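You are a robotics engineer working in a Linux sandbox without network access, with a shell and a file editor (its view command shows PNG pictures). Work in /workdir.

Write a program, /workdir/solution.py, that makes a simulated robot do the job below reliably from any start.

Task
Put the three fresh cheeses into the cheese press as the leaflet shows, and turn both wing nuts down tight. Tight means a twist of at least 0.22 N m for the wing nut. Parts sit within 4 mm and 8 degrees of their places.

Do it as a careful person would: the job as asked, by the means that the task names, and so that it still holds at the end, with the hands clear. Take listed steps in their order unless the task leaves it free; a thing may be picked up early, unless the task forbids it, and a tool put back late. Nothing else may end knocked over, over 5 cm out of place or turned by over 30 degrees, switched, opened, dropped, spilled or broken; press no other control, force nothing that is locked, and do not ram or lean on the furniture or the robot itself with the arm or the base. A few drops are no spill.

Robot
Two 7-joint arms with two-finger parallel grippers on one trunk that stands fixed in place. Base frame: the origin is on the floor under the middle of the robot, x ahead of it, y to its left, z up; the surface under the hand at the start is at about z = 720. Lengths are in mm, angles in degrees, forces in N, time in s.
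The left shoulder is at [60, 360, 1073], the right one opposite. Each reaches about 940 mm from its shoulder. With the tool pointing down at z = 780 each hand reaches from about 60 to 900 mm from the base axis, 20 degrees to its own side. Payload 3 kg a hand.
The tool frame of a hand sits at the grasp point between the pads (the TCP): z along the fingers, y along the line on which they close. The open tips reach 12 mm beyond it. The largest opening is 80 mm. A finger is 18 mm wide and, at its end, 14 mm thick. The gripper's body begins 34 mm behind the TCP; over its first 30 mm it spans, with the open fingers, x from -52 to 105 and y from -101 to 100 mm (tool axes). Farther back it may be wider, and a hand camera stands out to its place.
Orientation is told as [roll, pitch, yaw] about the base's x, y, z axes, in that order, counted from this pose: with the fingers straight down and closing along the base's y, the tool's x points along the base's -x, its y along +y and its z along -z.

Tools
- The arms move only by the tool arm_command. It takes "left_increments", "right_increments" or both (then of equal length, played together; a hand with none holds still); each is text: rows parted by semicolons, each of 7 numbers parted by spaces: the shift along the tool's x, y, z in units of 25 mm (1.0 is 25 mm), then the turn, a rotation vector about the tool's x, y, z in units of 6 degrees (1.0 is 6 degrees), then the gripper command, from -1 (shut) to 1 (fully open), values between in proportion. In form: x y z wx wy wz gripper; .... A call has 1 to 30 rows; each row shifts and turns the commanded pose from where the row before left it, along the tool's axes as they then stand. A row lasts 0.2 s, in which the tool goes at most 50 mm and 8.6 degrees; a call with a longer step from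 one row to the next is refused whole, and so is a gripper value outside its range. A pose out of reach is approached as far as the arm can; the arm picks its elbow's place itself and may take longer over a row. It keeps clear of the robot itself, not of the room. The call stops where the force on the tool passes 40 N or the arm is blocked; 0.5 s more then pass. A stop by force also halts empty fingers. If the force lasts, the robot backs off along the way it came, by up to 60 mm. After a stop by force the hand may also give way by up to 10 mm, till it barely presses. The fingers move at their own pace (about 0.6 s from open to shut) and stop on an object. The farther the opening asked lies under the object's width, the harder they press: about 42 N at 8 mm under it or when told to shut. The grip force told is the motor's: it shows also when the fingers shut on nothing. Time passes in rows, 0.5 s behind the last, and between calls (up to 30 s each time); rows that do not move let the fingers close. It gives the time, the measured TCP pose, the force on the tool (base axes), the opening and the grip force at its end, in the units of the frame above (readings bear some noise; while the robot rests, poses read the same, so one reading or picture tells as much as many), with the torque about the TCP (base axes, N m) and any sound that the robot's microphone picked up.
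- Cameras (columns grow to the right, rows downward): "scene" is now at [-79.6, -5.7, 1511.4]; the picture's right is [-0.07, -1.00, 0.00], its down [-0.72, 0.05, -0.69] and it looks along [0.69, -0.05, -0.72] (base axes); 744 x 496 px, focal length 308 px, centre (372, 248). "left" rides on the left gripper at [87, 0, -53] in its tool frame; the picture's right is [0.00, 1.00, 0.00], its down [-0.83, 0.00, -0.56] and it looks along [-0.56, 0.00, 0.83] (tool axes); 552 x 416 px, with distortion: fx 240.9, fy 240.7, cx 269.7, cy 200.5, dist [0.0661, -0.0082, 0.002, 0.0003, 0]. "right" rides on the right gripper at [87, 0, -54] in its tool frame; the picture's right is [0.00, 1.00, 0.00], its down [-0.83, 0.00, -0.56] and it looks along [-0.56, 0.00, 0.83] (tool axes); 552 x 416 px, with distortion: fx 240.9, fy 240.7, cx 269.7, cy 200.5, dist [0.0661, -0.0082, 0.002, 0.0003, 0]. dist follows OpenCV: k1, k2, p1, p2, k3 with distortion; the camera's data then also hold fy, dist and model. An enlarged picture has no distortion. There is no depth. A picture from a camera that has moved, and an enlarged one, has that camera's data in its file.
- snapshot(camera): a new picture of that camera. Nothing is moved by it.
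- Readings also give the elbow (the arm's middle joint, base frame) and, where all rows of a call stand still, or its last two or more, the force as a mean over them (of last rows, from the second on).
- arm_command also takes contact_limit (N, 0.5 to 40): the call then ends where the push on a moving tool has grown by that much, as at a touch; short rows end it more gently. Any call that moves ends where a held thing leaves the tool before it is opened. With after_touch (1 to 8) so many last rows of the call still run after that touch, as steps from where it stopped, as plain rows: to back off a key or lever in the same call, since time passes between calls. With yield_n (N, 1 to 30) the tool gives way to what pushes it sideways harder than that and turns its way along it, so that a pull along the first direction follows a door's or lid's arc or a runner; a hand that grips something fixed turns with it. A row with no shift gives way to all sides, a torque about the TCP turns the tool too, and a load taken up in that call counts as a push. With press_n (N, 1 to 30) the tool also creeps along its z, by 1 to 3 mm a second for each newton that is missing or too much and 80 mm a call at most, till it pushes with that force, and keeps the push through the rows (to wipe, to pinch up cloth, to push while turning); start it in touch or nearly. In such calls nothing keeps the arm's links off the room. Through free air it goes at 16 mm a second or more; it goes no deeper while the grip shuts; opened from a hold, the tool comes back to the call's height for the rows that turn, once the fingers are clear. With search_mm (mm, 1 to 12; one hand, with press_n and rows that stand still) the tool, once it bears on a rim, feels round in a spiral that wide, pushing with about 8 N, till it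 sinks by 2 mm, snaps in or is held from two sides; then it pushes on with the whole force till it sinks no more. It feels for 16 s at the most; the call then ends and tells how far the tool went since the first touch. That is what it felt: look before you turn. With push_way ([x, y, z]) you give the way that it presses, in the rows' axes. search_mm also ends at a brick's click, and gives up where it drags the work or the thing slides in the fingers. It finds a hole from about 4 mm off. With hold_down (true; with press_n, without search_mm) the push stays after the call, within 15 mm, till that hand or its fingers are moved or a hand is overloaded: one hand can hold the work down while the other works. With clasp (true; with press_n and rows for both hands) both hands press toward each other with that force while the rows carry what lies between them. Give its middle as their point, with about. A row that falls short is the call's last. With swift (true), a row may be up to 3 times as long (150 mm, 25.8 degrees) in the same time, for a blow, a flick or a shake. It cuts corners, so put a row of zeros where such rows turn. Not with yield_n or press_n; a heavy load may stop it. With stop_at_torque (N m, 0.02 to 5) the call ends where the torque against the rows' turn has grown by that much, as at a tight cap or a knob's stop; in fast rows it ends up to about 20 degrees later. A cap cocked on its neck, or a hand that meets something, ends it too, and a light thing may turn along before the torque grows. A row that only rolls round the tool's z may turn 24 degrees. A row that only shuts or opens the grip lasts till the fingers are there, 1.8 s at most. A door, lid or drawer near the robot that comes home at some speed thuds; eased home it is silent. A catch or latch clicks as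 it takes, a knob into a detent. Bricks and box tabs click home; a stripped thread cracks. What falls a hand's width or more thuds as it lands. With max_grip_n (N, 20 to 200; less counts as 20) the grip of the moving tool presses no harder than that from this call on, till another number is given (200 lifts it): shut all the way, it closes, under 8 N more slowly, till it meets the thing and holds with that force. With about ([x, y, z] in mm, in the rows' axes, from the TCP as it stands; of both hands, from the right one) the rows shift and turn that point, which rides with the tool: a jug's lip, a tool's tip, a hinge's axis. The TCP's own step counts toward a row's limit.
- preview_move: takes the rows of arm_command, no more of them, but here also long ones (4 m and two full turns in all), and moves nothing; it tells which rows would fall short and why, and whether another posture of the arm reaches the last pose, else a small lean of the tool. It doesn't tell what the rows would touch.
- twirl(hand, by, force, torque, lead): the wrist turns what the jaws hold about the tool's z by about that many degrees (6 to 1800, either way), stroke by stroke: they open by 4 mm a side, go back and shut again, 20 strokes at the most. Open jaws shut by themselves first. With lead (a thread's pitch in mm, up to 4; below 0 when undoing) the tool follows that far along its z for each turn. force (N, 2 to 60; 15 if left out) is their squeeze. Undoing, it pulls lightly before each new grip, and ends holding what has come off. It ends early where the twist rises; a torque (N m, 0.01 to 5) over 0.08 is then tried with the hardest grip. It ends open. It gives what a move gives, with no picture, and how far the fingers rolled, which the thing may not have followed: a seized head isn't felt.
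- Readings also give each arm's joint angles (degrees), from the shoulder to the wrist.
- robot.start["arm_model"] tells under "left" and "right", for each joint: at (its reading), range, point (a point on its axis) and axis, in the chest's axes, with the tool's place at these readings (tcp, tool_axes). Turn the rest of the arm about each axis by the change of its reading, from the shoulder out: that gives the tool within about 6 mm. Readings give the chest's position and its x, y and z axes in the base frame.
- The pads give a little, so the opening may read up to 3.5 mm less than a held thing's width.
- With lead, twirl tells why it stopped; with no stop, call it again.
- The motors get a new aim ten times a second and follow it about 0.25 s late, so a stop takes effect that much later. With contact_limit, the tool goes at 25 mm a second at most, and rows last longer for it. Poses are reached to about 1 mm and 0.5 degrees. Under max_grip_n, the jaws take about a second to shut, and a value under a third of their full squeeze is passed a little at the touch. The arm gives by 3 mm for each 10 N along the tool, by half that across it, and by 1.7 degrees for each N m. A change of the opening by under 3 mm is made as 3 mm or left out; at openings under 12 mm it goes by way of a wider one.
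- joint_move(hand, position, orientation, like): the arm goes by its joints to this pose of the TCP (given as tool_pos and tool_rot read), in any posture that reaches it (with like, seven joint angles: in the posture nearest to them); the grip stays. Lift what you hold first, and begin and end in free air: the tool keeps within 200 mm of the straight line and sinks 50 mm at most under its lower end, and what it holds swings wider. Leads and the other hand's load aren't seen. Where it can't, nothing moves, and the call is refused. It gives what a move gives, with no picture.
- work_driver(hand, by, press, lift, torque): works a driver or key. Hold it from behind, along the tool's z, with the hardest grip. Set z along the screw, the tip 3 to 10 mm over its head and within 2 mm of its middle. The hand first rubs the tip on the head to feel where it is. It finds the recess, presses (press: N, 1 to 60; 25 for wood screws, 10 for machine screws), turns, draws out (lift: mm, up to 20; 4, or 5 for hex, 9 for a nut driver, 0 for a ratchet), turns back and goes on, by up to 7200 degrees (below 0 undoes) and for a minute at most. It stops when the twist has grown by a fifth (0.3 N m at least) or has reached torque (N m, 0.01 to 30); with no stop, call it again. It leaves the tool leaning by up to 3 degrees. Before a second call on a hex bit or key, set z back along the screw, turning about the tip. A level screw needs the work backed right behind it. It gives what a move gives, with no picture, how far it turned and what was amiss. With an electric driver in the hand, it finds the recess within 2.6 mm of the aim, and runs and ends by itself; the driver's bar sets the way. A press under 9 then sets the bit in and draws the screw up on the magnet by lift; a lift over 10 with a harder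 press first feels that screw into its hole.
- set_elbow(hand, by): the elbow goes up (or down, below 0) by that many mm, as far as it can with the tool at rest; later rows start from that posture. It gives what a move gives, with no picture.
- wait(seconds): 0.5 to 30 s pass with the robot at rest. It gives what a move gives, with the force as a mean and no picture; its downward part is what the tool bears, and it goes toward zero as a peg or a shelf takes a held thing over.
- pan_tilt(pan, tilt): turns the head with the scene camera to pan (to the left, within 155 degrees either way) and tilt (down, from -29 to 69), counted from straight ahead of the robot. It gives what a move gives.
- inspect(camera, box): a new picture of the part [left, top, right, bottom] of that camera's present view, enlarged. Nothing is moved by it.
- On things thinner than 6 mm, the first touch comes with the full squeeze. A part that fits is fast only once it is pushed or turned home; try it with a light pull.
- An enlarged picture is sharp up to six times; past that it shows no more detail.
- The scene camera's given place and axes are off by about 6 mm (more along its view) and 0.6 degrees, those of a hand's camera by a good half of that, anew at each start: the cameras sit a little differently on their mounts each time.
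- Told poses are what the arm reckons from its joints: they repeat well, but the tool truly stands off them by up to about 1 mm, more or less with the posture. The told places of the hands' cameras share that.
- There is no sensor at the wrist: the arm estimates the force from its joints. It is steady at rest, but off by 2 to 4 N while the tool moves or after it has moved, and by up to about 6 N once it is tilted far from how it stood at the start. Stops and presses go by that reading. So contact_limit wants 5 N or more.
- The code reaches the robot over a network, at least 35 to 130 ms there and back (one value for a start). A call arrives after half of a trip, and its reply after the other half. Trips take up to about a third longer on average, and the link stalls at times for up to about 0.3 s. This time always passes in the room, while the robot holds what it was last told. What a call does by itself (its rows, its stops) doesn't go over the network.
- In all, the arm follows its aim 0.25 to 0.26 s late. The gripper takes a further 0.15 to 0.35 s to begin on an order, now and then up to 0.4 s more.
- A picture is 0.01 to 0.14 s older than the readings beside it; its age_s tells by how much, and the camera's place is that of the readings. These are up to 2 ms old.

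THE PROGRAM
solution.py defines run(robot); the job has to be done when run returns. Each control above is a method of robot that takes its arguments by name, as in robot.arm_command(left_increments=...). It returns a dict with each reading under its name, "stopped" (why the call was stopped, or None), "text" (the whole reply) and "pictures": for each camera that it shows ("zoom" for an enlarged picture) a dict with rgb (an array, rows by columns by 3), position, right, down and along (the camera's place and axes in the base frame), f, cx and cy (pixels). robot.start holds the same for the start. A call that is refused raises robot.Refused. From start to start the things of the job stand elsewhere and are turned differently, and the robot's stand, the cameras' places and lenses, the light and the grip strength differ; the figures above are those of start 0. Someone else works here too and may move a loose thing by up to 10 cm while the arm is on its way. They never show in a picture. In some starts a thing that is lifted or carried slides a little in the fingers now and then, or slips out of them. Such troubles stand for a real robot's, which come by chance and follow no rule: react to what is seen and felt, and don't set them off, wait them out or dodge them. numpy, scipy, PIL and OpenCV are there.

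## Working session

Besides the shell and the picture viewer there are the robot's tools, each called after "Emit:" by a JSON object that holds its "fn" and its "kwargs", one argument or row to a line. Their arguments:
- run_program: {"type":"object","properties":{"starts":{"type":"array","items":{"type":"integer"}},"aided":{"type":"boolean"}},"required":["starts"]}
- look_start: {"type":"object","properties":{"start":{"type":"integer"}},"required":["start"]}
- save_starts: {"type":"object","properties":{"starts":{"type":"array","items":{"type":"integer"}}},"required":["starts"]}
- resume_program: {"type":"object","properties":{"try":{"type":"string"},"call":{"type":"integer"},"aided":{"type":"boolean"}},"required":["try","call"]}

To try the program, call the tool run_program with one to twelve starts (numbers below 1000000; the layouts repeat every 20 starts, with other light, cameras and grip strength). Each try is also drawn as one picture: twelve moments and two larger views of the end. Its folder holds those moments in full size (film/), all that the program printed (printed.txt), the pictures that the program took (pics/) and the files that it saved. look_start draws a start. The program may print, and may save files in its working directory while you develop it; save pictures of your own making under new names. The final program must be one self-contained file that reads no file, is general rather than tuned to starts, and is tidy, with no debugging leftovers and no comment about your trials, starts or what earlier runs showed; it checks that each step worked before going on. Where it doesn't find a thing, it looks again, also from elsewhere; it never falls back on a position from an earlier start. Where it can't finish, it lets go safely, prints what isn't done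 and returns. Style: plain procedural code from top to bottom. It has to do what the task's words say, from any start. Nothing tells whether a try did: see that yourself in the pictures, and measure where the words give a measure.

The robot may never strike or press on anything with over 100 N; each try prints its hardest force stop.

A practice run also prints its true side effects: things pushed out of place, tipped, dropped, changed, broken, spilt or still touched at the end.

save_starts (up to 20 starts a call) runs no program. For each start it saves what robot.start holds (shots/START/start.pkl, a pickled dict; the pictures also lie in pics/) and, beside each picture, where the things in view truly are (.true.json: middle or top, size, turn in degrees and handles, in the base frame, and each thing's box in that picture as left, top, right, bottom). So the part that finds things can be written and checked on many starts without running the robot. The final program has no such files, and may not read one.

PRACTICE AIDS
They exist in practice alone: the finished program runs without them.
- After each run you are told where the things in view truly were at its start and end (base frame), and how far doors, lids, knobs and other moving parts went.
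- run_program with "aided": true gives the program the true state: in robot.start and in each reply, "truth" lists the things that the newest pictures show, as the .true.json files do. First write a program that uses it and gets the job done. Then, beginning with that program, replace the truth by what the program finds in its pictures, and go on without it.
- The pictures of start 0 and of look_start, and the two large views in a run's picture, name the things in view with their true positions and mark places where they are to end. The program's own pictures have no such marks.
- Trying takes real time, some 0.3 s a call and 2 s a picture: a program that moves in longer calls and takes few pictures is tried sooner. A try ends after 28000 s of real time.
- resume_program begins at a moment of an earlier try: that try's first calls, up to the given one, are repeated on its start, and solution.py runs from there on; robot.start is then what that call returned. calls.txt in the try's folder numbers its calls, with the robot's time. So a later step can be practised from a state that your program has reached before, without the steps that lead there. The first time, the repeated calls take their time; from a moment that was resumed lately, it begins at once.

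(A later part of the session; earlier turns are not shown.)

```bash
cd /workdir/src; cat p1_geometry.py p2_shapes.py p3_motion.py
```

```text
"""Fills the cheese press as its leaflet shows and turns both wing nuts down tight.

Poses are 4 x 4 matrices in the base frame; lengths are in mm and angles in degrees.
Every thing is found by fitting the edges of its shape to the cameras' pictures.
"""
from functools import lru_cache
from itertools import product
from types import SimpleNamespace

import cv2
import numpy as np
from numpy.linalg import inv, norm
from scipy.spatial.transform import Rotation

X, Y, Z = np.eye(3)
DOWN = np.diag([-1.0, 1.0, -1.0, 1.0])
HANDS = ("left", "right")
SIDE = {"left": 1, "right": -1}
OTHER = {"left": "right", "right": "left"}

world = SimpleNamespace()


class Trouble(Exception):
    """A step did not work out."""


# ---------------------------------------------------------------- poses

def unit(vector):
    return vector / np.maximum(norm(vector, axis=-1, keepdims=True), 1e-9)


def shift(offset):
    pose = np.eye(4)
    pose[:3, 3] = offset
    return pose


def turn(vector):
    """The rotation about a vector by as many degrees as it is long."""
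    pose = np.eye(4)
    pose[:3, :3] = cv2.Rodrigues(np.radians(vector))[0]
    return pose


def turn_about(point, vector):
    return shift(point) @ turn(vector) @ shift(-point)


def turn_of(pose):
    return Rotation.from_matrix(pose[:3, :3]).as_rotvec(degrees=True)


def turn_between(start, end):
    """The shortest rotation vector that takes one direction to another."""
    axis = np.cross(start, end)
    return unit(axis) * np.degrees(np.arctan2(norm(axis), start @ end))


def apply(pose, points):
    return np.asarray(points, float) @ pose[:3, :3].T + pose[:3, 3]


def heading(vector):
    return np.degrees(np.arctan2(vector[1], vector[0]))


def bearing(degrees):
    return turn(degrees * Z)[:3, 0]


def wrap(degrees, period=360):
    return (degrees + period / 2) % period - period / 2


def lean(pose):
    """How far the pose's z axis is off the upright."""
    return norm(turn_between(Z, pose[:3, 2]))


# ---------------------------------------------------------------- shapes
# A shape's origin is the middle of its foot. Its edges are rows of a point and a direction,
# as seen from an eye; its gap tells how far points lie outside it.

RECESSES = (-78.0, 0.0, 78.0)
RODS = (-128.0, 128.0)
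BED_TOP, RECESS_FLOOR, ROD_TOP = 32.0, 26.0, 144.0
MOULD_FLOOR = 4.0
HEIGHT = {"mould": 62.0, "cheese": 40.0, "follower": 42.0, "beam": 18.0, "nut": 22.0,
          "bed": BED_TOP, "rods": ROD_TOP, "board": 10.0, "leaflet": 265.0}
RADIUS = {"mould": 43.0, "cheese": 33.0, "follower": 34.0, "beam": 150.0, "nut": 24.0,
          "bed": 185.0, "board": 440.0, "leaflet": 270.0}
WING = np.array([(8.6, 2.7), (17, 5), (21, 14), (19, 22), (12.2, 22), (7.2, 11)])
WING_HALF = 1.8
BOARD_BOXES = np.array([[-112, -425, -20, 112, 425, 10], [-100, -415, 0, -10, -161, 12],
                        [-100, -90, 0, -44, -80, 22], [-100, 80, 0, -44, 90, 22],
                        [52, -283, 0, 58, -277, 20], [52, -373, 0, 58, -367, 20]], float).reshape(-1, 2, 3)
FINGER_EDGES = np.array([
    [8.95, 9.45, 9.5, 9.16, 9.45, -5.55], [8.74, 14.51, 8.88, 9.15, 14.43, -6.0],
    [8.71, 8.03, -6.19, -9.17, 8.05, -6.17], [9.44, 7.86, -6.24, 10.22, 17.63, -22.44],
    [-8.92, 7.95, -6.03, -9.52, 16.2, -21.02], [9.19, 15.61, -6.04, 10.58, 24.0, -20.81],
    [8.54, 2.01, 9.62, 8.68, 12.5, 9.78], [8.74, 1.0, -5.55, 8.73, 7.0, -5.57],
    [-9.01, 2.01, -5.49, -9.07, 7.0, -5.6]]).reshape(-1, 2, 3)
FINGER_BOXES = np.array([[-6, 0, 9, 6, 14, 12], [-9, 0, -6, 9, 14, 9], [-10, 4, -14, 10, 20, -6],
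                         [-11, 10, -34, 11, 27, -14]], float).reshape(-1, 2, 3)
BODY_BOXES = np.array([[-19, -101, -110, 19, 101, -34], [-52, -17, -81, -19, 17, -44],
                       [75, -15, -83, 109, 15, -50], [19, -8, -100, 80, 8, -68],
                       [-42, -42, -260, 42, 42, -110]], float).reshape(-1, 2, 3)


def ring(radius, z, y=0.0, spacing=3.5):
    angle = np.linspace(0, 2 * np.pi, max(12, int(2 * np.pi * radius / spacing)), endpoint=False)
    cos, sin, zero = np.cos(angle), np.sin(angle), 0 * angle
    return np.c_[radius * cos, y + radius * sin, z + zero, -sin, cos, zero]


def line(start, end, spacing=3.5):
    start, along = np.array(start, float), np.subtract(end, start)
    count = max(2, int(norm(along) / spacing))
    share = (np.arange(count)[:, None] + 0.8) / (count + 0.6)
    return np.c_[start + share * along, np.tile(unit(along), (count, 1))]


def flanks(eye, radius, low, high, y=0.0, spacing=3.5):
    """The two outlines of an upright cylinder."""
    sight = eye[:2] - (0, y)
    half = np.arccos(min(1.0, radius / max(norm(sight), 1e-6)))
    feet = [(radius * np.cos(a), y + radius * np.sin(a))
            for a in np.arctan2(sight[1], sight[0]) + np.array([half, -half])]
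    return np.vstack([line((*foot, low), (*foot, high), spacing) for foot in feet])


def outline(corners, spacing):
    return np.vstack([line(a, b, spacing) for a, b in zip(corners, np.roll(corners, -1, axis=0))])


def block_edges(half_x, half_y, height, long_spacing, short_spacing):
    corners = np.array([(1, 1, 0), (-1, 1, 0), (-1, -1, 0), (1, -1, 0)]) * (half_x, half_y, 0)
    edges = [line(corners[i - 1] + z * Z, corners[i] + z * Z, short_spacing if i % 2 else long_spacing)
             for i in range(4) for z in (0, height)]
    return np.vstack(edges + [line(corner, corner + height * Z) for corner in corners])


@lru_cache(maxsize=None)
def fixed_edges(kind):
    if kind == "mould":
        edges = [ring(30, 62), ring(26.6, 62), ring(26.6, MOULD_FLOOR), ring(30, 3)]
    elif kind == "cheese":
        edges = [ring(22.5, 40), ring(25.5, 36), ring(25.5, 4), ring(22.5, 0)]
    elif kind == "follower":
        edges = [ring(26, 10), ring(26, 3), ring(12, 10), ring(12, 41, spacing=2), ring(11, 42)]
    elif kind == "beam":
        edges = [block_edges(16, 148, 18, 10, 2.5)] + [ring(4.9, z, y, 1.1) for y in RODS for z in (0, 18)]
    elif kind == "rods":
        edges = [ring(radius, z, y, 0.8) for y in RODS for radius, z in ((2.9, ROD_TOP), (4, ROD_TOP - 1.3))]
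    elif kind == "bed":
        edges = [block_edges(48, 148, BED_TOP, 4, 4)] + [ring(31, BED_TOP, y) for y in RECESSES]
    elif kind == "nut":
        edges = [ring(radius, z, spacing=2) for radius in (9, 4.3) for z in (0, 11)]
        edges += [outline([(side * x, face * WING_HALF, z) for x, z in WING], 2)
                  for side in (1, -1) for face in (1, -1)]
    elif kind == "board":
        edges = [outline([(112, 425, 10), (-112, 425, 10), (-112, -425, 10), (112, -425, 10)], 8)]
    else:
        foot, up = np.array([-96.0, 0, 0]), np.array([138.0, 0, 265]) / 300
        edges = [line(foot + h * up - 200 * Y, foot + h * up + 200 * Y, 10) for h in (0, 10, 141, 273, 300)]
        edges += [line(foot + y * Y, foot + y * Y + 273 * up, 10) for y in (-210, -100, 0, 100, 210)]
    return np.vstack(edges)


def shape_edges(kind, eye):
    edges = [fixed_edges(kind)]
    if kind == "mould":
        edges += [flanks(eye, 30, 3, 62)]
    elif kind == "cheese":
        edges += [flanks(eye, 25.5, 4, 36)]
    elif kind == "follower":
        edges += [flanks(eye, 12, 10, 41, spacing=2.5), flanks(eye, 26, 3, 10)]
    elif kind == "nut":
        edges += [flanks(eye, 9, 0, 11, spacing=1.5)]
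    elif kind == "bed":
        edges += [flanks(eye, 4, BED_TOP + 10, ROD_TOP - 2, y) for y in RODS]
    elif kind == "rods":
        edges += [flanks(eye, 4, ROD_TOP - 40, ROD_TOP - 1.3, y, 2) for y in RODS]
    return np.vstack(edges)


def box_gap(points, low, high):
    x, y, z = (np.maximum(low[i] - points[..., i], points[..., i] - high[i]) for i in range(3))
    outside = np.sqrt(np.maximum(x, 0) ** 2 + np.maximum(y, 0) ** 2 + np.maximum(z, 0) ** 2)
    return outside + np.minimum(np.maximum(np.maximum(x, y), z), 0)


def round_gap(points, heights, radii, y=0.0):
    z = points[..., 2]
    out = np.hypot(points[..., 0], points[..., 1] - y) - np.interp(z, heights, radii)
    up = np.maximum(heights[0] - z, z - heights[-1])
    return np.hypot(np.maximum(out, 0), np.maximum(up, 0)) + np.minimum(np.maximum(out, up), 0)


def shape_gap(kind, points):
    if kind == "mould":
        return np.maximum(round_gap(points, (0, 3, 62), (28, 30, 30)),
                          -round_gap(points, (MOULD_FLOOR, 99), (26.6, 26.6)))
    if kind == "cheese":
        return round_gap(points, (0, 4, 36, 40), (22.5, 25.5, 25.5, 22.5))
    if kind == "follower":
        return np.minimum(round_gap(points, (0, 3, 10), (24, 26, 26)),
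                          round_gap(points, (5, 41, 42), (12, 12, 11)))
    if kind == "board":
        return np.min([box_gap(points, *box) for box in BOARD_BOXES], axis=0)
    half = np.abs(points * (1, 1, 0)) + points * Z
    if kind == "beam":
        return np.maximum(box_gap(half, (-16, -148, 0), (16, 148, 18)),
                          -round_gap(half, (-9, 27), (4.9, 4.9), RODS[1]))
    if kind == "bed":
        gap = box_gap(half, (-48, -148, 0), (48, 148, BED_TOP))
        for y in RECESSES[1:]:
            gap = np.maximum(gap, -round_gap(half, (RECESS_FLOOR, 60), (31, 31), y))
        return np.minimum(gap, shape_gap("rods", points))
    if kind == "rods":
        return round_gap(half, (0, ROD_TOP - 1.3, ROD_TOP), (4, 4, 2.9), RODS[1])
    if kind == "nut":
        sides = unit(np.roll(WING, -1, axis=0) - WING) @ [[0, -1], [1, 0]]
        wing = (half[..., ::2] @ sides.T - (sides * WING).sum(1)).max(-1)
        hub = np.maximum(round_gap(half, (0, 11), (9, 9)), -round_gap(half, (-9, 20), (4.3, 4.3)))
        return np.minimum(hub, np.maximum(wing, half[..., 1] - WING_HALF))
    face = (points - (-96, 0, 0)) @ unit(np.array([-265.0, 0, 138]))
    return np.maximum(face, box_gap(points, (-96, -210, 0), (96, 210, 265)))


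@lru_cache(maxsize=None)
def inner_points(kind):
    """Points spread through the inside of a shape."""
    edges = fixed_edges(kind)[:, :3]
    points = np.random.default_rng(0).uniform(edges.min(0), edges.max(0), (8000, 3))
    if kind == "nut":
        points[::2, 1] /= 9
    return points[shape_gap(kind, points) < -0.7][:150]


def finger_boxes(width):
    boxes = FINGER_BOXES + (0, width / 2, 0)
    return np.concatenate([boxes, np.sort(boxes * (1, -1, 1), axis=1)])


def finger_edges(width):
    return np.vstack([line(*(ends + width / 2 * Y) * (1, side, 1), 1.5)
                      for ends in FINGER_EDGES for side in (1, -1)])


def box_skin(boxes, spacing):
    """Points that cover the faces of boxes."""
    skins = []
    for low, high in boxes:
        ticks = [np.linspace(a, b, int(np.ceil((b - a) / spacing)) + 1) for a, b in zip(low, high)]
        grid = np.stack(np.meshgrid(*ticks), axis=-1).reshape(-1, 3)
        skins.append(grid[(np.isclose(grid, low) | np.isclose(grid, high)).any(1)])
    return np.vstack(skins)


@lru_cache(maxsize=None)
def hand_skin(width):
    """Points on the fingers, and points on the rest of the hand."""
    fingers = finger_boxes(width)
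    tips = fingers[:, 0, 2] >= -6
    return (np.vstack([box_skin(fingers[tips], 4), box_skin(fingers[~tips], 9)]),
            np.vstack([box_skin(BODY_BOXES[:-1], 10), box_skin(BODY_BOXES[-1:], 25)]))


def make_thing(kind, pose):
    return SimpleNamespace(kind=kind, pose=pose, placed=False, hand=None, grasp=None)


def middle(kind, pose):
    return apply(pose, HEIGHT[kind] / 2 * Z)


def gap_to(thing, points):
    return shape_gap(thing.kind, apply(inv(thing.pose), points))


def things_of(kind, placed=None):
    return [thing for thing in world.things if thing.kind == kind and placed in (None, thing.placed)]


def the(kind):
    return things_of(kind)[0]


def forget(thing):
    world.things = [other for other in world.things if other is not thing]


# ---------------------------------------------------------------- arms

SHOULDER = {hand: np.array([60.0, 360.0 * SIDE[hand], 1073.0]) for hand in HANDS}
LONGEST_STRETCH = 712.0
WRIST_MIDDLE, WRIST_TRAVEL = 45.0, 164.0


def command(name, **arguments):
    """Calls the robot and keeps its newest readings."""
    try:
        reply = getattr(world.robot, name)(**arguments)
    except world.robot.Refused as refusal:
        raise Trouble(f"the robot refused {name}: {refusal}")
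    if "left_tool_pos" in reply:
        world.reading = reply
        for thing in world.things:
            if thing.hand:
                thing.pose = tool(thing.hand) @ thing.grasp
    return reply


def tool(hand):
    pose = shift(world.reading[hand + "_tool_pos"])
    pose[:3, :3] = Rotation.from_euler("xyz", world.reading[hand + "_tool_rot"], degrees=True).as_matrix()
    return pose @ DOWN


def opening(hand):
    return world.reading[hand + "_gripper_width"]


def load_of(hand):
    return next((thing for thing in world.things if thing.hand == hand), None)


def attitude(hand, pose):
    """The tool's swing from straight down, its yaw, and the wrist's roll from the middle of its travel."""
    swing = turn_between(-Z, pose[:3, 2])
    easy = heading(pose[:3, 3] - SHOULDER[hand]) - SIDE[hand] * WRIST_MIDDLE
    roll = wrap(heading(-(turn(-swing) @ pose)[:3, 0]) - easy)
    return swing, easy + roll, roll


def wrist(hand, pose):
    """Where the wrist's middle lies for a pose of the tool."""
    back = apply(pose, -207 * Z)
    inward = apply(turn(turn_between(-Z, pose[:3, 2])), unit((SHOULDER[hand] - back) * (1, 1, 0)))
    return back + 88 * inward


def stretch(hand, pose):
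    return norm(wrist(hand, pose) - SHOULDER[hand])


def glide(hand, start, end, step=40.0, angle=8.0):
    """Poses along a straight line, eased at both ends, that keep the wrist within its travel."""
    (swing, yaw, _), (last_swing, last_yaw, _) = attitude(hand, start), attitude(hand, end)
    way = end[:3, 3] - start[:3, 3]
    count = int(np.ceil(max(norm(way) / step, (norm(last_swing - swing) + abs(last_yaw - yaw)) / angle)))
    weights = np.r_[0.5, np.ones(count - 1), 0.5] if count > 2 else np.ones(max(count, 1))
    return [shift(start[:3, 3] + share * way) @ turn(swing + share * (last_swing - swing))
            @ turn((yaw + share * (last_yaw - yaw)) * Z) @ DOWN
            for share in np.cumsum(weights) / weights.sum()]


def rows_along(hand, poses):
    grip = world.jaws[hand] / 40 - 1
    steps = [inv(a) @ b for a, b in zip(poses, poses[1:])]
    rows = [(*step[:3, 3] / 25, *turn_of(step) / 6, grip) for step in steps]
    return {hand + "_increments": ";".join(" ".join(f"{value:.4f}" for value in row) for row in rows)}


def follow(hand, path, **options):
    """Plays a list of poses; returns why the arm stopped early, or None."""
    poses = [tool(hand)] + path
    for first in range(0, len(path), 30):
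        stopped = command("arm_command", **rows_along(hand, poses[first:first + 31]), **options)["stopped"]
        if stopped:
            return stopped
    return None


def move(hand, goal, step=40.0, **options):
    return follow(hand, glide(hand, tool(hand), goal, step), **options)


def settle(hand, goal, within=0.35):
    """Steps up to a pose until the arm reads as standing on it."""
    for _ in range(4):
        error = inv(tool(hand)) @ goal
        if norm(error[:3, 3]) < within and norm(turn_of(error)) < 0.6 * within:
            break
        move(hand, goal, 10)


def in_reach(hand, goals):
    """Asks the robot whether the arm can pass through these poses."""
    poses = [tool(hand)]
    for goal in goals:
        poses += glide(hand, poses[-1], goal, 400, 50)
    poses = poses if len(poses) <= 31 else poses[:1] + poses[:0:-2][::-1]
    try:
        return "fall short" not in command("preview_move", **rows_along(hand, poses))["text"]
    except Trouble:
        return False


def set_jaws(hand, width, force=200):
    world.jaws[hand] = width
    command("arm_command", **rows_along(hand, [np.eye(4)] * 4), max_grip_n=force)


# ---------------------------------------------------------------- room for the hand

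def gaps_around(points, ignore=()):
    """The least gap from some points to the table and to each thing near them."""
    gaps = [points[:, 2].min() - world.table]
    for thing in world.things:
        if thing.hand is None and not any(thing is other for other in ignore):
            near = norm(points - middle(thing.kind, thing.pose), axis=1) < RADIUS[thing.kind] + 40
            near &= points[:, 2] < world.table + {"board": 50, "leaflet": 305}.get(thing.kind, 200)
            if near.any():
                gaps.append(gap_to(thing, points[near]).min())
    return np.array(gaps)


def pose_cost(hand, pose, width, ignore=(), finger_room=0.4):
    """How awkward a pose is for a hand: infinite where it is out of reach or would touch something."""
    swing, _, roll = attitude(hand, pose)
    spare_reach, spare_roll = LONGEST_STRETCH - stretch(hand, pose), WRIST_TRAVEL - 12 - abs(roll)
    if spare_reach < 0 or spare_roll < 0 or wrist(hand, pose)[2] < world.table + 90:
        return np.inf
    fingers, body = (apply(pose, skin) for skin in hand_skin(round(width)))
    finger_gaps, body_gaps = gaps_around(fingers, ignore), gaps_around(body)
    if finger_gaps.min() < finger_room or body_gaps.min() < 4:
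        return np.inf
    low = body[body[:, 2] < world.table + 220]
    beyond = np.max(np.abs(apply(inv(world.middle), low)[:, :2] - (-100, 0)) - (230, 560), initial=0)
    return (np.exp(-finger_gaps / 3).sum() + 4 * np.exp(-body_gaps / 7).sum() + beyond / 40
            + np.exp(-spare_reach / 12) + np.exp(-spare_roll / 20) + abs(roll) / 600 + (norm(swing) / 50) ** 2)


def free_room(hand, pose, ignore=()):
    """The least gap between the hand, with what it holds, and the things around."""
    points = list(hand_skin(round(opening(hand))))
    load = load_of(hand)
    if load:
        points.append(apply(load.grasp, fixed_edges(load.kind)[:, :3]))
    return gaps_around(apply(pose, np.vstack(points)), ignore).min()


def route(hand, goal):
    """The corners of the lowest way to a pose that passes over everything."""
    start = tool(hand)
    wanted = min(14, free_room(hand, start) - 1, free_room(hand, goal) - 1)
    lowest = max(start[2, 3], goal[2, 3])
    if norm((goal - start)[:2, 3]) > 30:
        lowest = max(lowest, world.table + (125 if load_of(hand) else 105))
    for height in np.arange(lowest, max(lowest + 1, world.table + 320), 15):
        corners = [shift((height - pose[2, 3]) * Z) @ pose for pose in (start, goal)]
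        if all(free_room(hand, pose) >= wanted for pose in glide(hand, *corners, 20, 10)):
            break
    return corners + [goal]


def squeezing(hand):
    return world.reading[hand + "_finger_force"] > 0.8 and opening(hand) > 2


def check_load(hand):
    load = load_of(hand)
    if load and not squeezing(hand):
        world.lost_at = load.pose[:3, 3]
        forget(load)
        raise Trouble(f"the {load.kind} has slipped out of the {hand} hand")


def travel(hand, goal):
    """Brings the hand through free air to a pose."""
    for _ in range(2):
        path = [tool(hand)]
        for corner in route(hand, goal):
            if not np.allclose(corner, path[-1], atol=1e-3):
                path += glide(hand, path[-1], corner, 30 if load_of(hand) else 40)
        stopped = follow(hand, path[1:])
        check_load(hand)
        error = inv(tool(hand)) @ goal
        if norm(error[:3, 3]) < 5 and norm(turn_of(error)) < 3:
            return
        if stopped:
            move(hand, shift(30 * Z) @ tool(hand))
    raise Trouble(f"the {hand} hand does not get to its place")


def park(hand):
    goal = shift((430, 500 * SIDE[hand], 1020)) @ DOWN
    if norm((goal - tool(hand))[:3, 3]) > 10:
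        travel(hand, goal)
```

```bash
cd /workdir/src; cat p4_vision.py p5_find.py
```

```text
# ---------------------------------------------------------------- pictures

FINE, COARSE = (3, 2.5, 2, 1.5, 1.2, 1, 0.8, 0.8), (8, 6, 5, 4, 3, 3)


def told_pose(picture):
    pose = shift(picture["position"])
    pose[:3, :3] = Rotation.from_matrix(np.array([picture[axis] for axis in ("right", "down", "along")]).T).as_matrix()
    return pose


def make_view(picture, pose):
    light = np.sqrt(picture["rgb"].astype(np.float32) + 2)
    light *= 10 / np.median(light)
    smooth = cv2.GaussianBlur(light, (0, 0), 1.2)
    slopes = [cv2.Sobel(smooth, cv2.CV_32F, *axis, scale=1 / 8) for axis in ((1, 0), (0, 1))]
    return SimpleNamespace(pose=pose, eye=pose[:3, 3], f=picture["f"], rgb=picture["rgb"], light=light, slopes=slopes,
                           centre=np.array([picture["cx"], picture["cy"]]) - 0.5,
                           size=np.array(light.shape[1::-1]), hands=[], maps={})


def picture_of(camera, point, radius):
    """An enlarged picture of what lies within a radius of a point."""
    lens = world.lens[camera]
    carrier = tool(camera) if camera in HANDS else np.eye(4)
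    local = apply(inv(carrier @ world.mount[camera]), point)
    slope = local[:2] / max(local[2], 1)
    square, (k1, k2) = slope @ slope, lens.get("dist", (0, 0))[:2]
    pixel = np.array([lens["cx"], lens["cy"]]) + lens["f"] * slope * (1 + k1 * square + k2 * square ** 2)
    size = np.array(lens["rgb"].shape[1::-1])
    half = size * np.clip(lens["f"] * radius * np.sqrt(1 + square) / max(local[2], 1) / size[1], 1 / 14, 0.5)
    pixel = np.clip(pixel, half, size - half)
    box = [int(round(value)) for value in (*pixel - half, *pixel + half)]
    picture = command("inspect", camera=camera, box=box)["pictures"]["zoom"]
    view = make_view(picture, told_pose(picture) @ world.correction[camera])
    view.hands = [(inv(tool(hand)), opening(hand)) for hand in HANDS]
    return view


def project(view, points):
    local = (points - view.eye) @ view.pose[:3, :3]
    return local[..., :2] / np.maximum(local[..., 2:], 1) * view.f + view.centre


def on_level(view, pixel, height):
    """The point at a height that shows at a pixel."""
    sight = view.pose[:3, :3] @ np.append((pixel - view.centre) / view.f, 1)
    return view.eye + sight * (height - view.eye[2]) / sight[2]


def in_picture(view, pixels, margin=3):
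    return ((pixels > margin) & (pixels < view.size - margin)).all(-1)


def sample(image, pixels):
    pixels = pixels.astype(np.float32)
    return cv2.remap(image, pixels[..., 0], pixels[..., 1], cv2.INTER_LINEAR, borderMode=cv2.BORDER_REPLICATE)


def facing_edges(kind, pose, view):
    """The edges of a shape that the shape itself does not hide, in its own frame."""
    eye = apply(inv(pose), view.eye)
    edges = shape_edges(kind, eye)
    steps = np.r_[0.4, 0.8, 1.5:12:1.5, 12:(30 if kind == "nut" else 70):2.5]
    rays = edges[:, None, :3] + unit(eye - edges[:, None, :3]) * steps[:, None]
    return edges[shape_gap(kind, rays).min(1) > -0.1]


def unhidden(points, view, ignore=()):
    """Which points neither a known thing nor a hand hides."""
    rays = points[:, None] + unit(view.eye - points[:, None]) * np.r_[1:30:2, 30:110:4, 110:200:8][:, None]
    short = norm(rays - points[:, None], axis=-1) < norm(view.eye - points, axis=-1)[:, None] - 35
    hidden = np.zeros(rays.shape[:2], bool)
    for thing in world.things:
        if thing.kind != "board" and not any(thing is other for other in ignore):
            near = norm(rays - middle(thing.kind, thing.pose), axis=-1) < RADIUS[thing.kind] + 2
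            hidden[near] |= gap_to(thing, rays[near]) < 0.6
    for frame, width in view.hands:
        local = apply(frame, rays)
        near = short & (box_gap(local, (-55, -105, -260), (112, 105, 14)) < 0)
        if near.any():
            boxes = (*finger_boxes(width), *BODY_BOXES)
            hidden[near] |= np.min([box_gap(local[near], *box) for box in boxes], axis=0) < 1
    return ~hidden.any(1)


def seen_edges(kind, pose, view, ignore=()):
    edges = facing_edges(kind, pose, view)
    edges = edges[in_picture(view, project(view, apply(pose, edges[:, :3])))]
    return edges[unhidden(apply(pose, edges[:, :3]), view, ignore)]


def edge_offsets(view, pixels, normals, span):
    """How many pixels along its normal the best edge lies from each pixel, and how clear it is."""
    steps = np.arange(-span - 1, span + 2.0)
    spots = pixels[:, None] + normals[:, None] * steps[:, None]
    dx, dy = (sample(slope, spots) for slope in view.slopes)
    nx, ny = normals[:, None, None, 0], normals[:, None, None, 1]
    power = np.sqrt(np.maximum(((dx * nx + dy * ny) ** 2 - 2 * (dx * ny - dy * nx) ** 2).sum(-1), 0))
    peaks = (power[:, 1:-1] >= power[:, :-2]) & (power[:, 1:-1] > power[:, 2:])
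    merit = peaks * np.sqrt(power[:, 1:-1]) * np.exp(-1.5 * (steps[1:-1] / span) ** 2)
    best = merit.argmax(1) + 1
    before, top, after = (power[np.arange(len(best)), best + i] for i in (-1, 0, 1))
    offsets = steps[best] + np.clip(0.5 * (before - after) / np.minimum(before - 2 * top + after, -1e-6), -0.5, 0.5)
    return offsets, (merit.max(1) > 0) * (top > 0.05) * top / (top + 0.1)


def edge_errors(view, pose, edges, span):
    """For each edge point: its miss in mm, how that changes as the point moves, and its weight."""
    points = apply(pose, edges[:, :3])
    pixels = project(view, points)
    along = unit(project(view, points + 0.1 * edges[:, 3:] @ pose[:3, :3].T) - pixels)
    normals = along @ [[0, 1], [-1, 0]]
    rates = np.stack([((project(view, points + 0.1 * axis) - pixels) * normals).sum(1) * 10 for axis in (X, Y, Z)], 1)
    scale = np.maximum(norm(rates, axis=1), 1e-6)
    offsets, weights = edge_offsets(view, pixels, normals, max(2, int(round(span * np.median(scale)))))
    return points, offsets / scale, rates / scale[:, None], weights


def fit_edges(edges_for, pose, pivot, views, spread, spans, axes=np.eye(4)):
    """Moves a pose until its edges lie on those of the pictures.

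    spread tells how far the pose may be off: shifts along the axes, then turns about them at the pivot.
    Returns the pose and the share of its edges that the pictures bear out.
    """
    start, change, frame = pose, np.zeros(6), np.kron(np.eye(2), axes[:3, :3])
    stiffness = frame @ np.diag(0.1 / np.square(spread)) @ frame.T
    for index, span in enumerate(spans):
        if index % 3 == 0:
            edges = [edges_for(pose, view) for view in views]
        parts = [edge_errors(view, pose, seen, span) for view, seen in zip(views, edges) if len(seen) > 5]
        if not parts:
            return start, 0.0
        points, misses, rates, weights = (np.concatenate(part) for part in zip(*parts))
        rates = np.c_[rates, np.radians(np.cross(points - pivot - change[:3], rates))]
        step = np.zeros(6)
        for _ in range(6):
            trust = weights ** 2 / (1 + ((misses - rates @ step) / (span / 4)) ** 2)
            step = np.linalg.solve(rates.T @ (rates * trust[:, None]) + stiffness,
                                   rates.T @ (trust * misses) - stiffness @ change)
        pose = shift(step[:3]) @ turn_about(pivot + change[:3], step[3:]) @ pose
        change += step
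    agreed = np.minimum(1.6 * weights, 1) * np.exp(-((misses - rates @ step) / (0.6 * spans[-1])) ** 2)
    return pose, agreed.sum() / (len(agreed) + 10)


def level(slide_by, turn_by):
    """The spread of a thing that stands level at a known height."""
    return slide_by, slide_by, 0.001, 0.001, 0.001, turn_by


def refine(kind, pose, views, spread=(4, 4, 4, 10, 10, 10), ignore=(), spans=FINE, axes=np.eye(4)):
    return fit_edges(lambda at, view: seen_edges(kind, at, view, ignore), pose, middle(kind, pose),
                     views, spread, spans, axes)


def edge_maps(view, shrink):
    """Where a shrunk picture has edges, in each of twelve directions, and where it has small brassy patches."""
    if shrink not in view.maps:
        small = cv2.resize(view.light, None, fx=1 / shrink, fy=1 / shrink, interpolation=cv2.INTER_AREA)
        small = cv2.GaussianBlur(small, (0, 0), 0.8)
        dx, dy = (cv2.Sobel(small, cv2.CV_32F, *axis, scale=1 / 8) for axis in ((1, 0), (0, 1)))
        xx, xy, yy = (cv2.GaussianBlur((a * b).sum(-1), (0, 0), 1.0) for a, b in ((dx, dx), (dx, dy), (dy, dy)))
        maps = []
        for angle in np.arange(12) * np.pi / 12:
            across = (xx + yy) / 2 - (xx - yy) / 2 * np.cos(2 * angle) - xy * np.sin(2 * angle)
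            power = np.sqrt(np.maximum(across - 5 * (xx + yy - across), 0))
            power = (power / (power + 0.15)).astype(np.float32)
            power = cv2.dilate(power, np.ones((3, 3), np.uint8)) / 2 + power / 2
            maps.append(power - 0.7 * cv2.GaussianBlur(power, (0, 0), 6))
        warmth = cv2.GaussianBlur(2 * np.log(small[..., 0] / small[..., 2]), (0, 0), 0.8)
        patch = cv2.morphologyEx(warmth, cv2.MORPH_TOPHAT, cv2.getStructuringElement(cv2.MORPH_ELLIPSE, (27, 27)))
        view.maps[shrink] = np.array(maps + [np.minimum(patch / 0.3, 1) * (warmth > 0.65)], np.float32)
    return view.maps[shrink]


def slide(kind, poses, view, reach, grain=1.0):
    """Slides the edges of each pose over the picture; returns (match, pose) with the best first."""
    centre = middle(kind, poses[0])
    scale = view.f / max(apply(inv(view.pose), centre)[2], 1)
    shrink = max(1.0, round(2 * scale * grain) / 2)
    square = centre + reach * np.array([X + Y, X - Y, Y - X, -X - Y])
    half = np.ceil(np.ptp(project(view, square), axis=0) / 2 / shrink).astype(int).clip(1, 150)
    maps = np.pad(edge_maps(view, shrink), ((0, 0), (2 * half[1],) * 2, (2 * half[0],) * 2))
    windows = np.lib.stride_tricks.sliding_window_view(maps, 2 * half[::-1] + 1, axis=(1, 2))

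    def response(layers, pixels):
        spots = np.round((pixels + 0.5) / shrink - 0.5).astype(int) + half
        inside = ((spots >= 0) & (spots < windows.shape[2:0:-1])).all(1)
        return windows[layers[inside], spots[inside, 1], spots[inside, 0]].sum(0) / (len(pixels) + 10)

    matches = []
    for pose in poses:
        edges = facing_edges(kind, pose, view)
        edges = edges[::len(edges) // 90 + 1]
        pixels = project(view, apply(pose, edges[:, :3]))
        along = project(view, apply(pose, edges[:, :3] + 0.1 * edges[:, 3:])) - pixels
        total = response(np.round(np.arctan2(along[:, 1], along[:, 0]) * 12 / np.pi).astype(int) % 12, pixels)
        if kind == "nut":
            pixels = project(view, apply(pose, inner_points(kind)[::2]))
            total = 0.6 * total + 0.35 * response(np.full(len(pixels), 12), pixels)
        best = np.array(np.unravel_index(total.argmax(), total.shape))[::-1] - half
        centre = middle(kind, pose)
        found = on_level(view, project(view, centre) + best * shrink, centre[2])
        matches.append((total.max(), shift(found - centre) @ pose))
    return sorted(matches, key=lambda match: -match[0])


def calibrate(hand):
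    """Finds how the hand's camera truly sits, from the edges of the fingers."""
    views = []
    for width, spots in ((80, ((50, 34), (-50, 34))), (45, ((0, 48),)), (10, ((0, 30),))):
        set_jaws(hand, width)
        for y, radius in spots:
            view = picture_of(hand, apply(tool(hand), (0, y, -8)), radius)
            view.pose = world.mount[hand]
            view.eye, view.edges = view.pose[:3, 3], finger_edges(opening(hand))
            views.append(view)

    def edges_for(pose, view):
        return view.edges[in_picture(view, project(view, apply(pose, view.edges[:, :3])))]

    fits = [fit_edges(edges_for, shift(start), views[0].eye, views, (4, 4, 4, 0.25, 0.25, 0.25),
                      (3, 3, 2, 1.5, 1, 0.7, 0.5, 0.5, 0.4))
            for start in (0 * X, *(3 * np.array(corner) for corner in product((1, -1), repeat=3)))]
    pose, score = max(fits, key=lambda fit: fit[1])
    world.correction[hand] = inv(world.mount[hand]) @ inv(pose) @ world.mount[hand]
    return score


def look(hand, point, radius, distance, direction=Z):
    """Brings the hand's camera to look at a point from about a direction, and takes the picture."""
    sight = apply(turn(-22 * Y), Z)
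    inward = unit((SHOULDER[hand] - point) * (1, 1, 0))
    _, yaw_now, _ = attitude(hand, tool(hand))
    options = []
    for pull, farther in product((0, 0.25, 0.5, 0.9), (0, 50)):
        way = unit(unit(direction) + pull * inward)
        for yaw in range(0, 360, 20):
            pose = turn(yaw * Z) @ DOWN
            pose = turn(turn_between(apply(pose, sight), -way)) @ pose
            pose = shift(point + (distance + farther) * way) @ pose @ shift(-world.mount[hand][:3, 3])
            swing, yaw, _ = attitude(hand, pose)
            options.append((3 * pull + farther / 50 + abs(yaw - yaw_now) / 300, pose, norm(swing)))
    ranked = []
    for cost, pose, swing in sorted(options, key=lambda option: option[0] + (option[2] / 50) ** 2):
        if len(ranked) < 12:
            cost += pose_cost(hand, pose, opening(hand), finger_room=20)
            ranked += [(cost, pose)] * bool(np.isfinite(cost))
    for _, pose in sorted(ranked, key=lambda option: option[0]):
        if in_reach(hand, route(hand, pose)):
            travel(hand, pose)
            return picture_of(hand, point, radius)
    raise Trouble(f"the {hand} hand finds no place to look from")


def begin(robot):
    world.robot, world.reading, world.things = robot, robot.start, []
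    world.jaws = {hand: 80.0 for hand in HANDS}
    world.table = 720.0
    world.middle = shift((770, 0, world.table))
    world.lens, world.mount, world.correction = {}, {}, {}
    for camera in (*HANDS, "scene"):
        world.lens[camera] = command("snapshot", camera=camera)["pictures"][camera]
        carrier = tool(camera) if camera in HANDS else np.eye(4)
        world.mount[camera] = inv(carrier) @ told_pose(world.lens[camera])
        world.correction[camera] = np.eye(4)


# ---------------------------------------------------------------- finding things

PARTS = {"mould": 3, "cheese": 3, "follower": 3, "nut": 2}
BLUE_TO_RED = {"mould": (0.84, 1.8), "cheese": (0.62, 1.2), "follower": (0.3, 0.76), "nut": (0.1, 0.56)}


@lru_cache(maxsize=None)
def stances(kind, fallen=False):
    """The ways in which a thing may rest, with its middle over the origin."""
    if kind == "nut":
        turns = [turn(yaw * Z) @ turn(tip * X) @ turn(roll * Z)
                 for yaw in range(0, 360, 15) for tip, roll in ((90, 0), (90, 20), (90, -20), (125, 0), (0, 0))]
    elif kind in ("bed", "board", "leaflet"):
        turns = [turn(yaw * Z) for yaw in np.arange(-20, 21, 2.0)]
    elif kind == "beam":
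        turns = [turn(yaw * Z) for yaw in np.arange(-90, 90, 1.5) if fallen or abs(yaw) < 16]
    elif fallen:
        tips = {"mould": (90,), "cheese": (90,), "follower": (115,)}[kind]
        turns = [turn(tip * bearing(yaw)) for tip in tips for yaw in range(0, 360, 15)] + [turn(180 * X)]
    else:
        turns = [np.eye(4)] + [turn(tip * bearing(yaw)) for tip, step in ((11, 45), (21, 30))
                               for yaw in range(0, 360, step)]
    foot = {"bed": 10, "beam": 22, "board": 0, "leaflet": 0, "nut": 3}.get(kind, 6)
    return [shift((foot + HEIGHT[kind] / 2) * Z) @ rotation @ shift(-HEIGHT[kind] / 2 * Z) for rotation in turns]


def right_colour(kind, pose, view):
    """Whether the picture is as blue, relative to red, as the part should be."""
    colours = sample(view.rgb, project(view, apply(pose, inner_points(kind)))[None])[0] + 1.0
    least, most = BLUE_TO_RED.get(kind, (0, np.inf))
    return least < np.median(colours[:, 2] / colours[:, 0]) < most


def scan(kind, poses, view, centre, extent, cell=50.0, grain=1.0):
    """The best matches of a shape's poses over a stretch of the table, one for each place."""
    matches = []
    for offset in product(*(np.arange(-np.ceil(half / cell - 0.5), half / cell + 0.5) * cell for half in extent)):
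        spot = shift((*centre[:2] + offset, world.table))
        if in_picture(view, project(view, middle(kind, spot @ poses[0])), -10):
            matches += slide(kind, [spot @ pose for pose in poses], view, 0.55 * cell, grain)[:1]
    distinct = []
    for match in sorted(matches, key=lambda match: -match[0]):
        if all(norm(middle(kind, match[1]) - middle(kind, other[1])) > 12 for other in distinct):
            distinct.append(match)
    return distinct


def best_fit(kind, poses, views, reach, spread=(4, 4, 4, 8, 8, 8), ignore=(), tries=4, grain=1.0):
    """Of the poses that match the first view best within reach, the one that all views bear out best."""
    fits = []
    for _, pose in slide(kind, poses, views[0], reach, grain)[:tries]:
        if len(views) > 1:
            pose, _ = refine(kind, pose, views[:1], spread, ignore, (3, 2, 1.5))
        pose, score = refine(kind, pose, views, spread, ignore)
        fits.append((pose, score * right_colour(kind, pose, views[0])))
    return max(fits, key=lambda fit: fit[1])


def resting_at(kind, point, fallen=False):
    return [shift((*point[:2], world.table)) @ stance for stance in stances(kind, fallen)]


def sightings(kind, view, centre, half, fallen):
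    """Places in a picture where a part of this kind may lie, as (merit, pose)."""
    rough = stances(kind)[::5] if kind == "nut" else stances(kind)
    rough = rough + (stances(kind, True)[::2] if fallen and kind != "nut" else [])
    found = []
    for match, pose in scan(kind, rough, view, centre, (half, half))[:10]:
        if match > 0.2 and right_colour(kind, pose, view) and not taken(kind, pose):
            poses = resting_at(kind, middle(kind, pose))
            poses += resting_at(kind, middle(kind, pose), True) if fallen and kind != "nut" else []
            pose, score = best_fit(kind, poses, [view], 14, tries=3)
            whole = len(seen_edges(kind, pose, view)) / len(facing_edges(kind, pose, view))
            found.append((match + score * np.sqrt(whole), pose))
    return found


def taken(kind, pose):
    """Whether a known thing already stands there, or the place lies behind the leaflet's foot."""
    centre = middle(kind, pose)
    for thing in world.things:
        if thing.kind in PARTS and norm(middle(thing.kind, thing.pose) - centre) < 0.6 * (RADIUS[kind] + RADIUS[thing.kind]):
            return True
    return any(gap_to(leaflet, centre) < 8 for leaflet in things_of("leaflet"))


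def search(kind, view, centre, extent, tries=2):
    """The best fit of a long thing anywhere in a stretch of the table."""
    matches = scan(kind, stances(kind), view, np.array(centre), extent, 80, 1.4)[:tries]
    fits = [refine(kind, pose, [view], level(10, 3), spans=COARSE) for _, pose in matches]
    return max(fits, key=lambda fit: fit[1], default=(np.eye(4), 0.0))


def overviews():
    """Pictures of the middle of the table: from the head, then from each hand."""
    centre = np.array([720.0, 0, world.table + 40])
    yield picture_of("scene", centre, 330)
    for hand in HANDS:
        yield look(hand, centre, 330, 420, np.array([-0.6, 0.3 * SIDE[hand], 1]))
        park(hand)


def bed_views(bed):
    views = []
    for hand in HANDS:
        side = SIDE[hand]
        park(OTHER[hand])
        views.append(look(hand, apply(bed, (-55, 60 * side, 30)), 130, 300, np.array([-0.3, 0.2 * side, 1])))
        views.append(look(hand, apply(bed, (0, 80 * side, 70)), 95, 260, np.array([-0.7, 0.5 * side, 1])))
    return views


def fit_bed(rough, views, reach):
    ignore = things_of("bed")
    pose = slide("bed", [rough @ turn(yaw * Z) for yaw in range(-6, 7)], views[0], reach)[0][1]
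    return refine("bed", pose, views, level(4, 2), ignore)


def find_press():
    """Finds the bed, the beam, the board under them and the leaflet behind them."""
    for overview in overviews():
        rough, score = search("bed", overview, (770, 0), (140, 220))
        if score > 0.35:
            views = bed_views(rough)
            bed, score = fit_bed(rough, views, 40)
            if score > 0.2:
                break
    else:
        raise Trouble("the bed of the press is not in sight")
    world.things = [make_thing("bed", bed)]
    aim = turn_about(overview.eye, turn_between(unit(bed[:3, 3] - overview.eye), unit(rough[:3, 3] - overview.eye)))
    seen, _ = fit_edges(lambda at, view: facing_edges("bed", at, view), aim @ bed, overview.eye, [overview],
                        (4, 4, 4, 0.6, 0.6, 0.6), COARSE)
    overview.pose = bed @ inv(seen) @ overview.pose
    overview.eye = overview.pose[:3, 3]
    beam, _ = search("beam", overview, apply(bed, -120 * X), (100, 100))
    beam, score = refine("beam", beam, views[::2], level(4, 2))
    if score < 0.2:
        raise Trouble("the beam is not in sight")
    world.middle = shift((0, 0, world.table - beam[2, 3])) @ beam @ shift(72 * X)
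    world.things += [make_thing("beam", beam), make_thing("board", world.middle)]
    for hand in HANDS:
        park(hand)
    behind = picture_of("scene", np.array([950.0, -150, world.table + 130]), 330)
    leaflet, score = search("leaflet", behind, (1030, -150), (120, 280), 3)
    if score < 0.35:
        leaflet = shift((0, 0, world.table - bed[2, 3])) @ bed @ shift(190 * X)
    world.things.append(make_thing("leaflet", leaflet))


def find_bed_again():
    """Measures the bed anew; what sits in it has gone along."""
    bed = the("bed")
    pose, score = fit_bed(bed.pose, bed_views(bed.pose), 30)
    if score < 0.2:
        rough, _ = search("bed", picture_of("scene", bed.pose[:3, 3], 330), bed.pose[:2, 3], (120, 120))
        pose, score = fit_bed(rough, bed_views(rough), 40)
    if score < 0.2:
        raise Trouble("the bed of the press is not in sight")
    move_bed(pose)


def move_bed(pose):
    change = pose @ inv(the("bed").pose)
    for thing in world.things:
        if thing.placed or thing.kind == "bed":
            thing.pose = change @ thing.pose


def missing():
    return [kind for kind in PARTS if len(things_of(kind)) < PARTS[kind]]


def take_stock(views, fallen, least):
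    """Adds the missing parts that these pictures show."""
    for kind in missing():
        found = [sighting for view in views for sighting in sightings(kind, view, view.spot, 125, fallen)]
        for merit, pose in sorted(found, key=lambda sighting: -sighting[0]):
            if merit > least and kind in missing() and not taken(kind, pose):
                world.things.append(make_thing(kind, respin(kind, pose, pose)))


def tile(spot):
    hand = min(HANDS, key=lambda hand: norm(spot - SHOULDER[hand]))
    park(OTHER[hand])
    view = look(hand, spot, 135, 320)
    view.spot = spot
    return view


def survey():
    """Looks over the board and the table around it until all parts are found."""
    spots = [(-90, 440), (90, 440), (90, 230), (-90, 230), (-120, 0), (-90, -230), (90, -230), (90, -440), (-90, -440)]
    views = [tile(apply(world.middle, (x, y, 25))) for x, y in spots]
    board = the("board")
    board.pose, _ = refine("board", board.pose, views, level(4, 1))
    take_stock(views, False, 0.72)
    take_stock(views, True, 0.62)


def find_again(kind, point):
    """Looks for a missing part around the place where it was, and then everywhere."""
    spot = np.array([*point[:2], world.table + 25])
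    for offset in (0 * X, -90 * X + 90 * Y, -90 * X - 90 * Y, 90 * X):
        if kind in missing():
            take_stock([tile(spot + offset)], True, 0.66)
    if missing():
        survey()


def respin(kind, pose, like):
    """Of the poses in which a shape looks the same, the one nearest to another pose."""
    if kind in ("cheese", "beam") and pose[:3, 2] @ (Z - 0.5 * X + 0.2 * like[:3, 2]) < 0:
        pose = pose @ turn_about(HEIGHT[kind] / 2 * Z, 180 * X)
    spin = heading((inv(pose) @ like)[:3, 0])
    return pose @ turn((180 * round(spin / 180) if kind in ("beam", "nut") else spin) * Z)


def examine(thing, views):
    """Measures from close by how a loose part lies; a part that is gone is forgotten."""
    kind, centre = thing.kind, middle(thing.kind, thing.pose)
    spread = level(4, 2) if kind == "beam" else (4, 4, 4, 8, 8, 8)
    poses = resting_at(kind, centre) + resting_at(kind, centre, True) * (kind != "nut")
    known = kind == "nut" and len(views) == 1
    pose, score = refine(kind, thing.pose, views, (2, 2, 0.1, 0.5, 0.5, 2) if known else spread, [thing])
    if score < 0.6 and not known or len(views) > 1:
        pose, score = max((pose, score), best_fit(kind, poses, views, 20, spread, [thing], 8), key=lambda fit: fit[1])
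    if score < 0.35:
        forget(thing)
        world.lost_at = centre
        raise Trouble(f"a {kind} is not where it was")
    thing.pose = respin(kind, pose, thing.pose)
    return score
```

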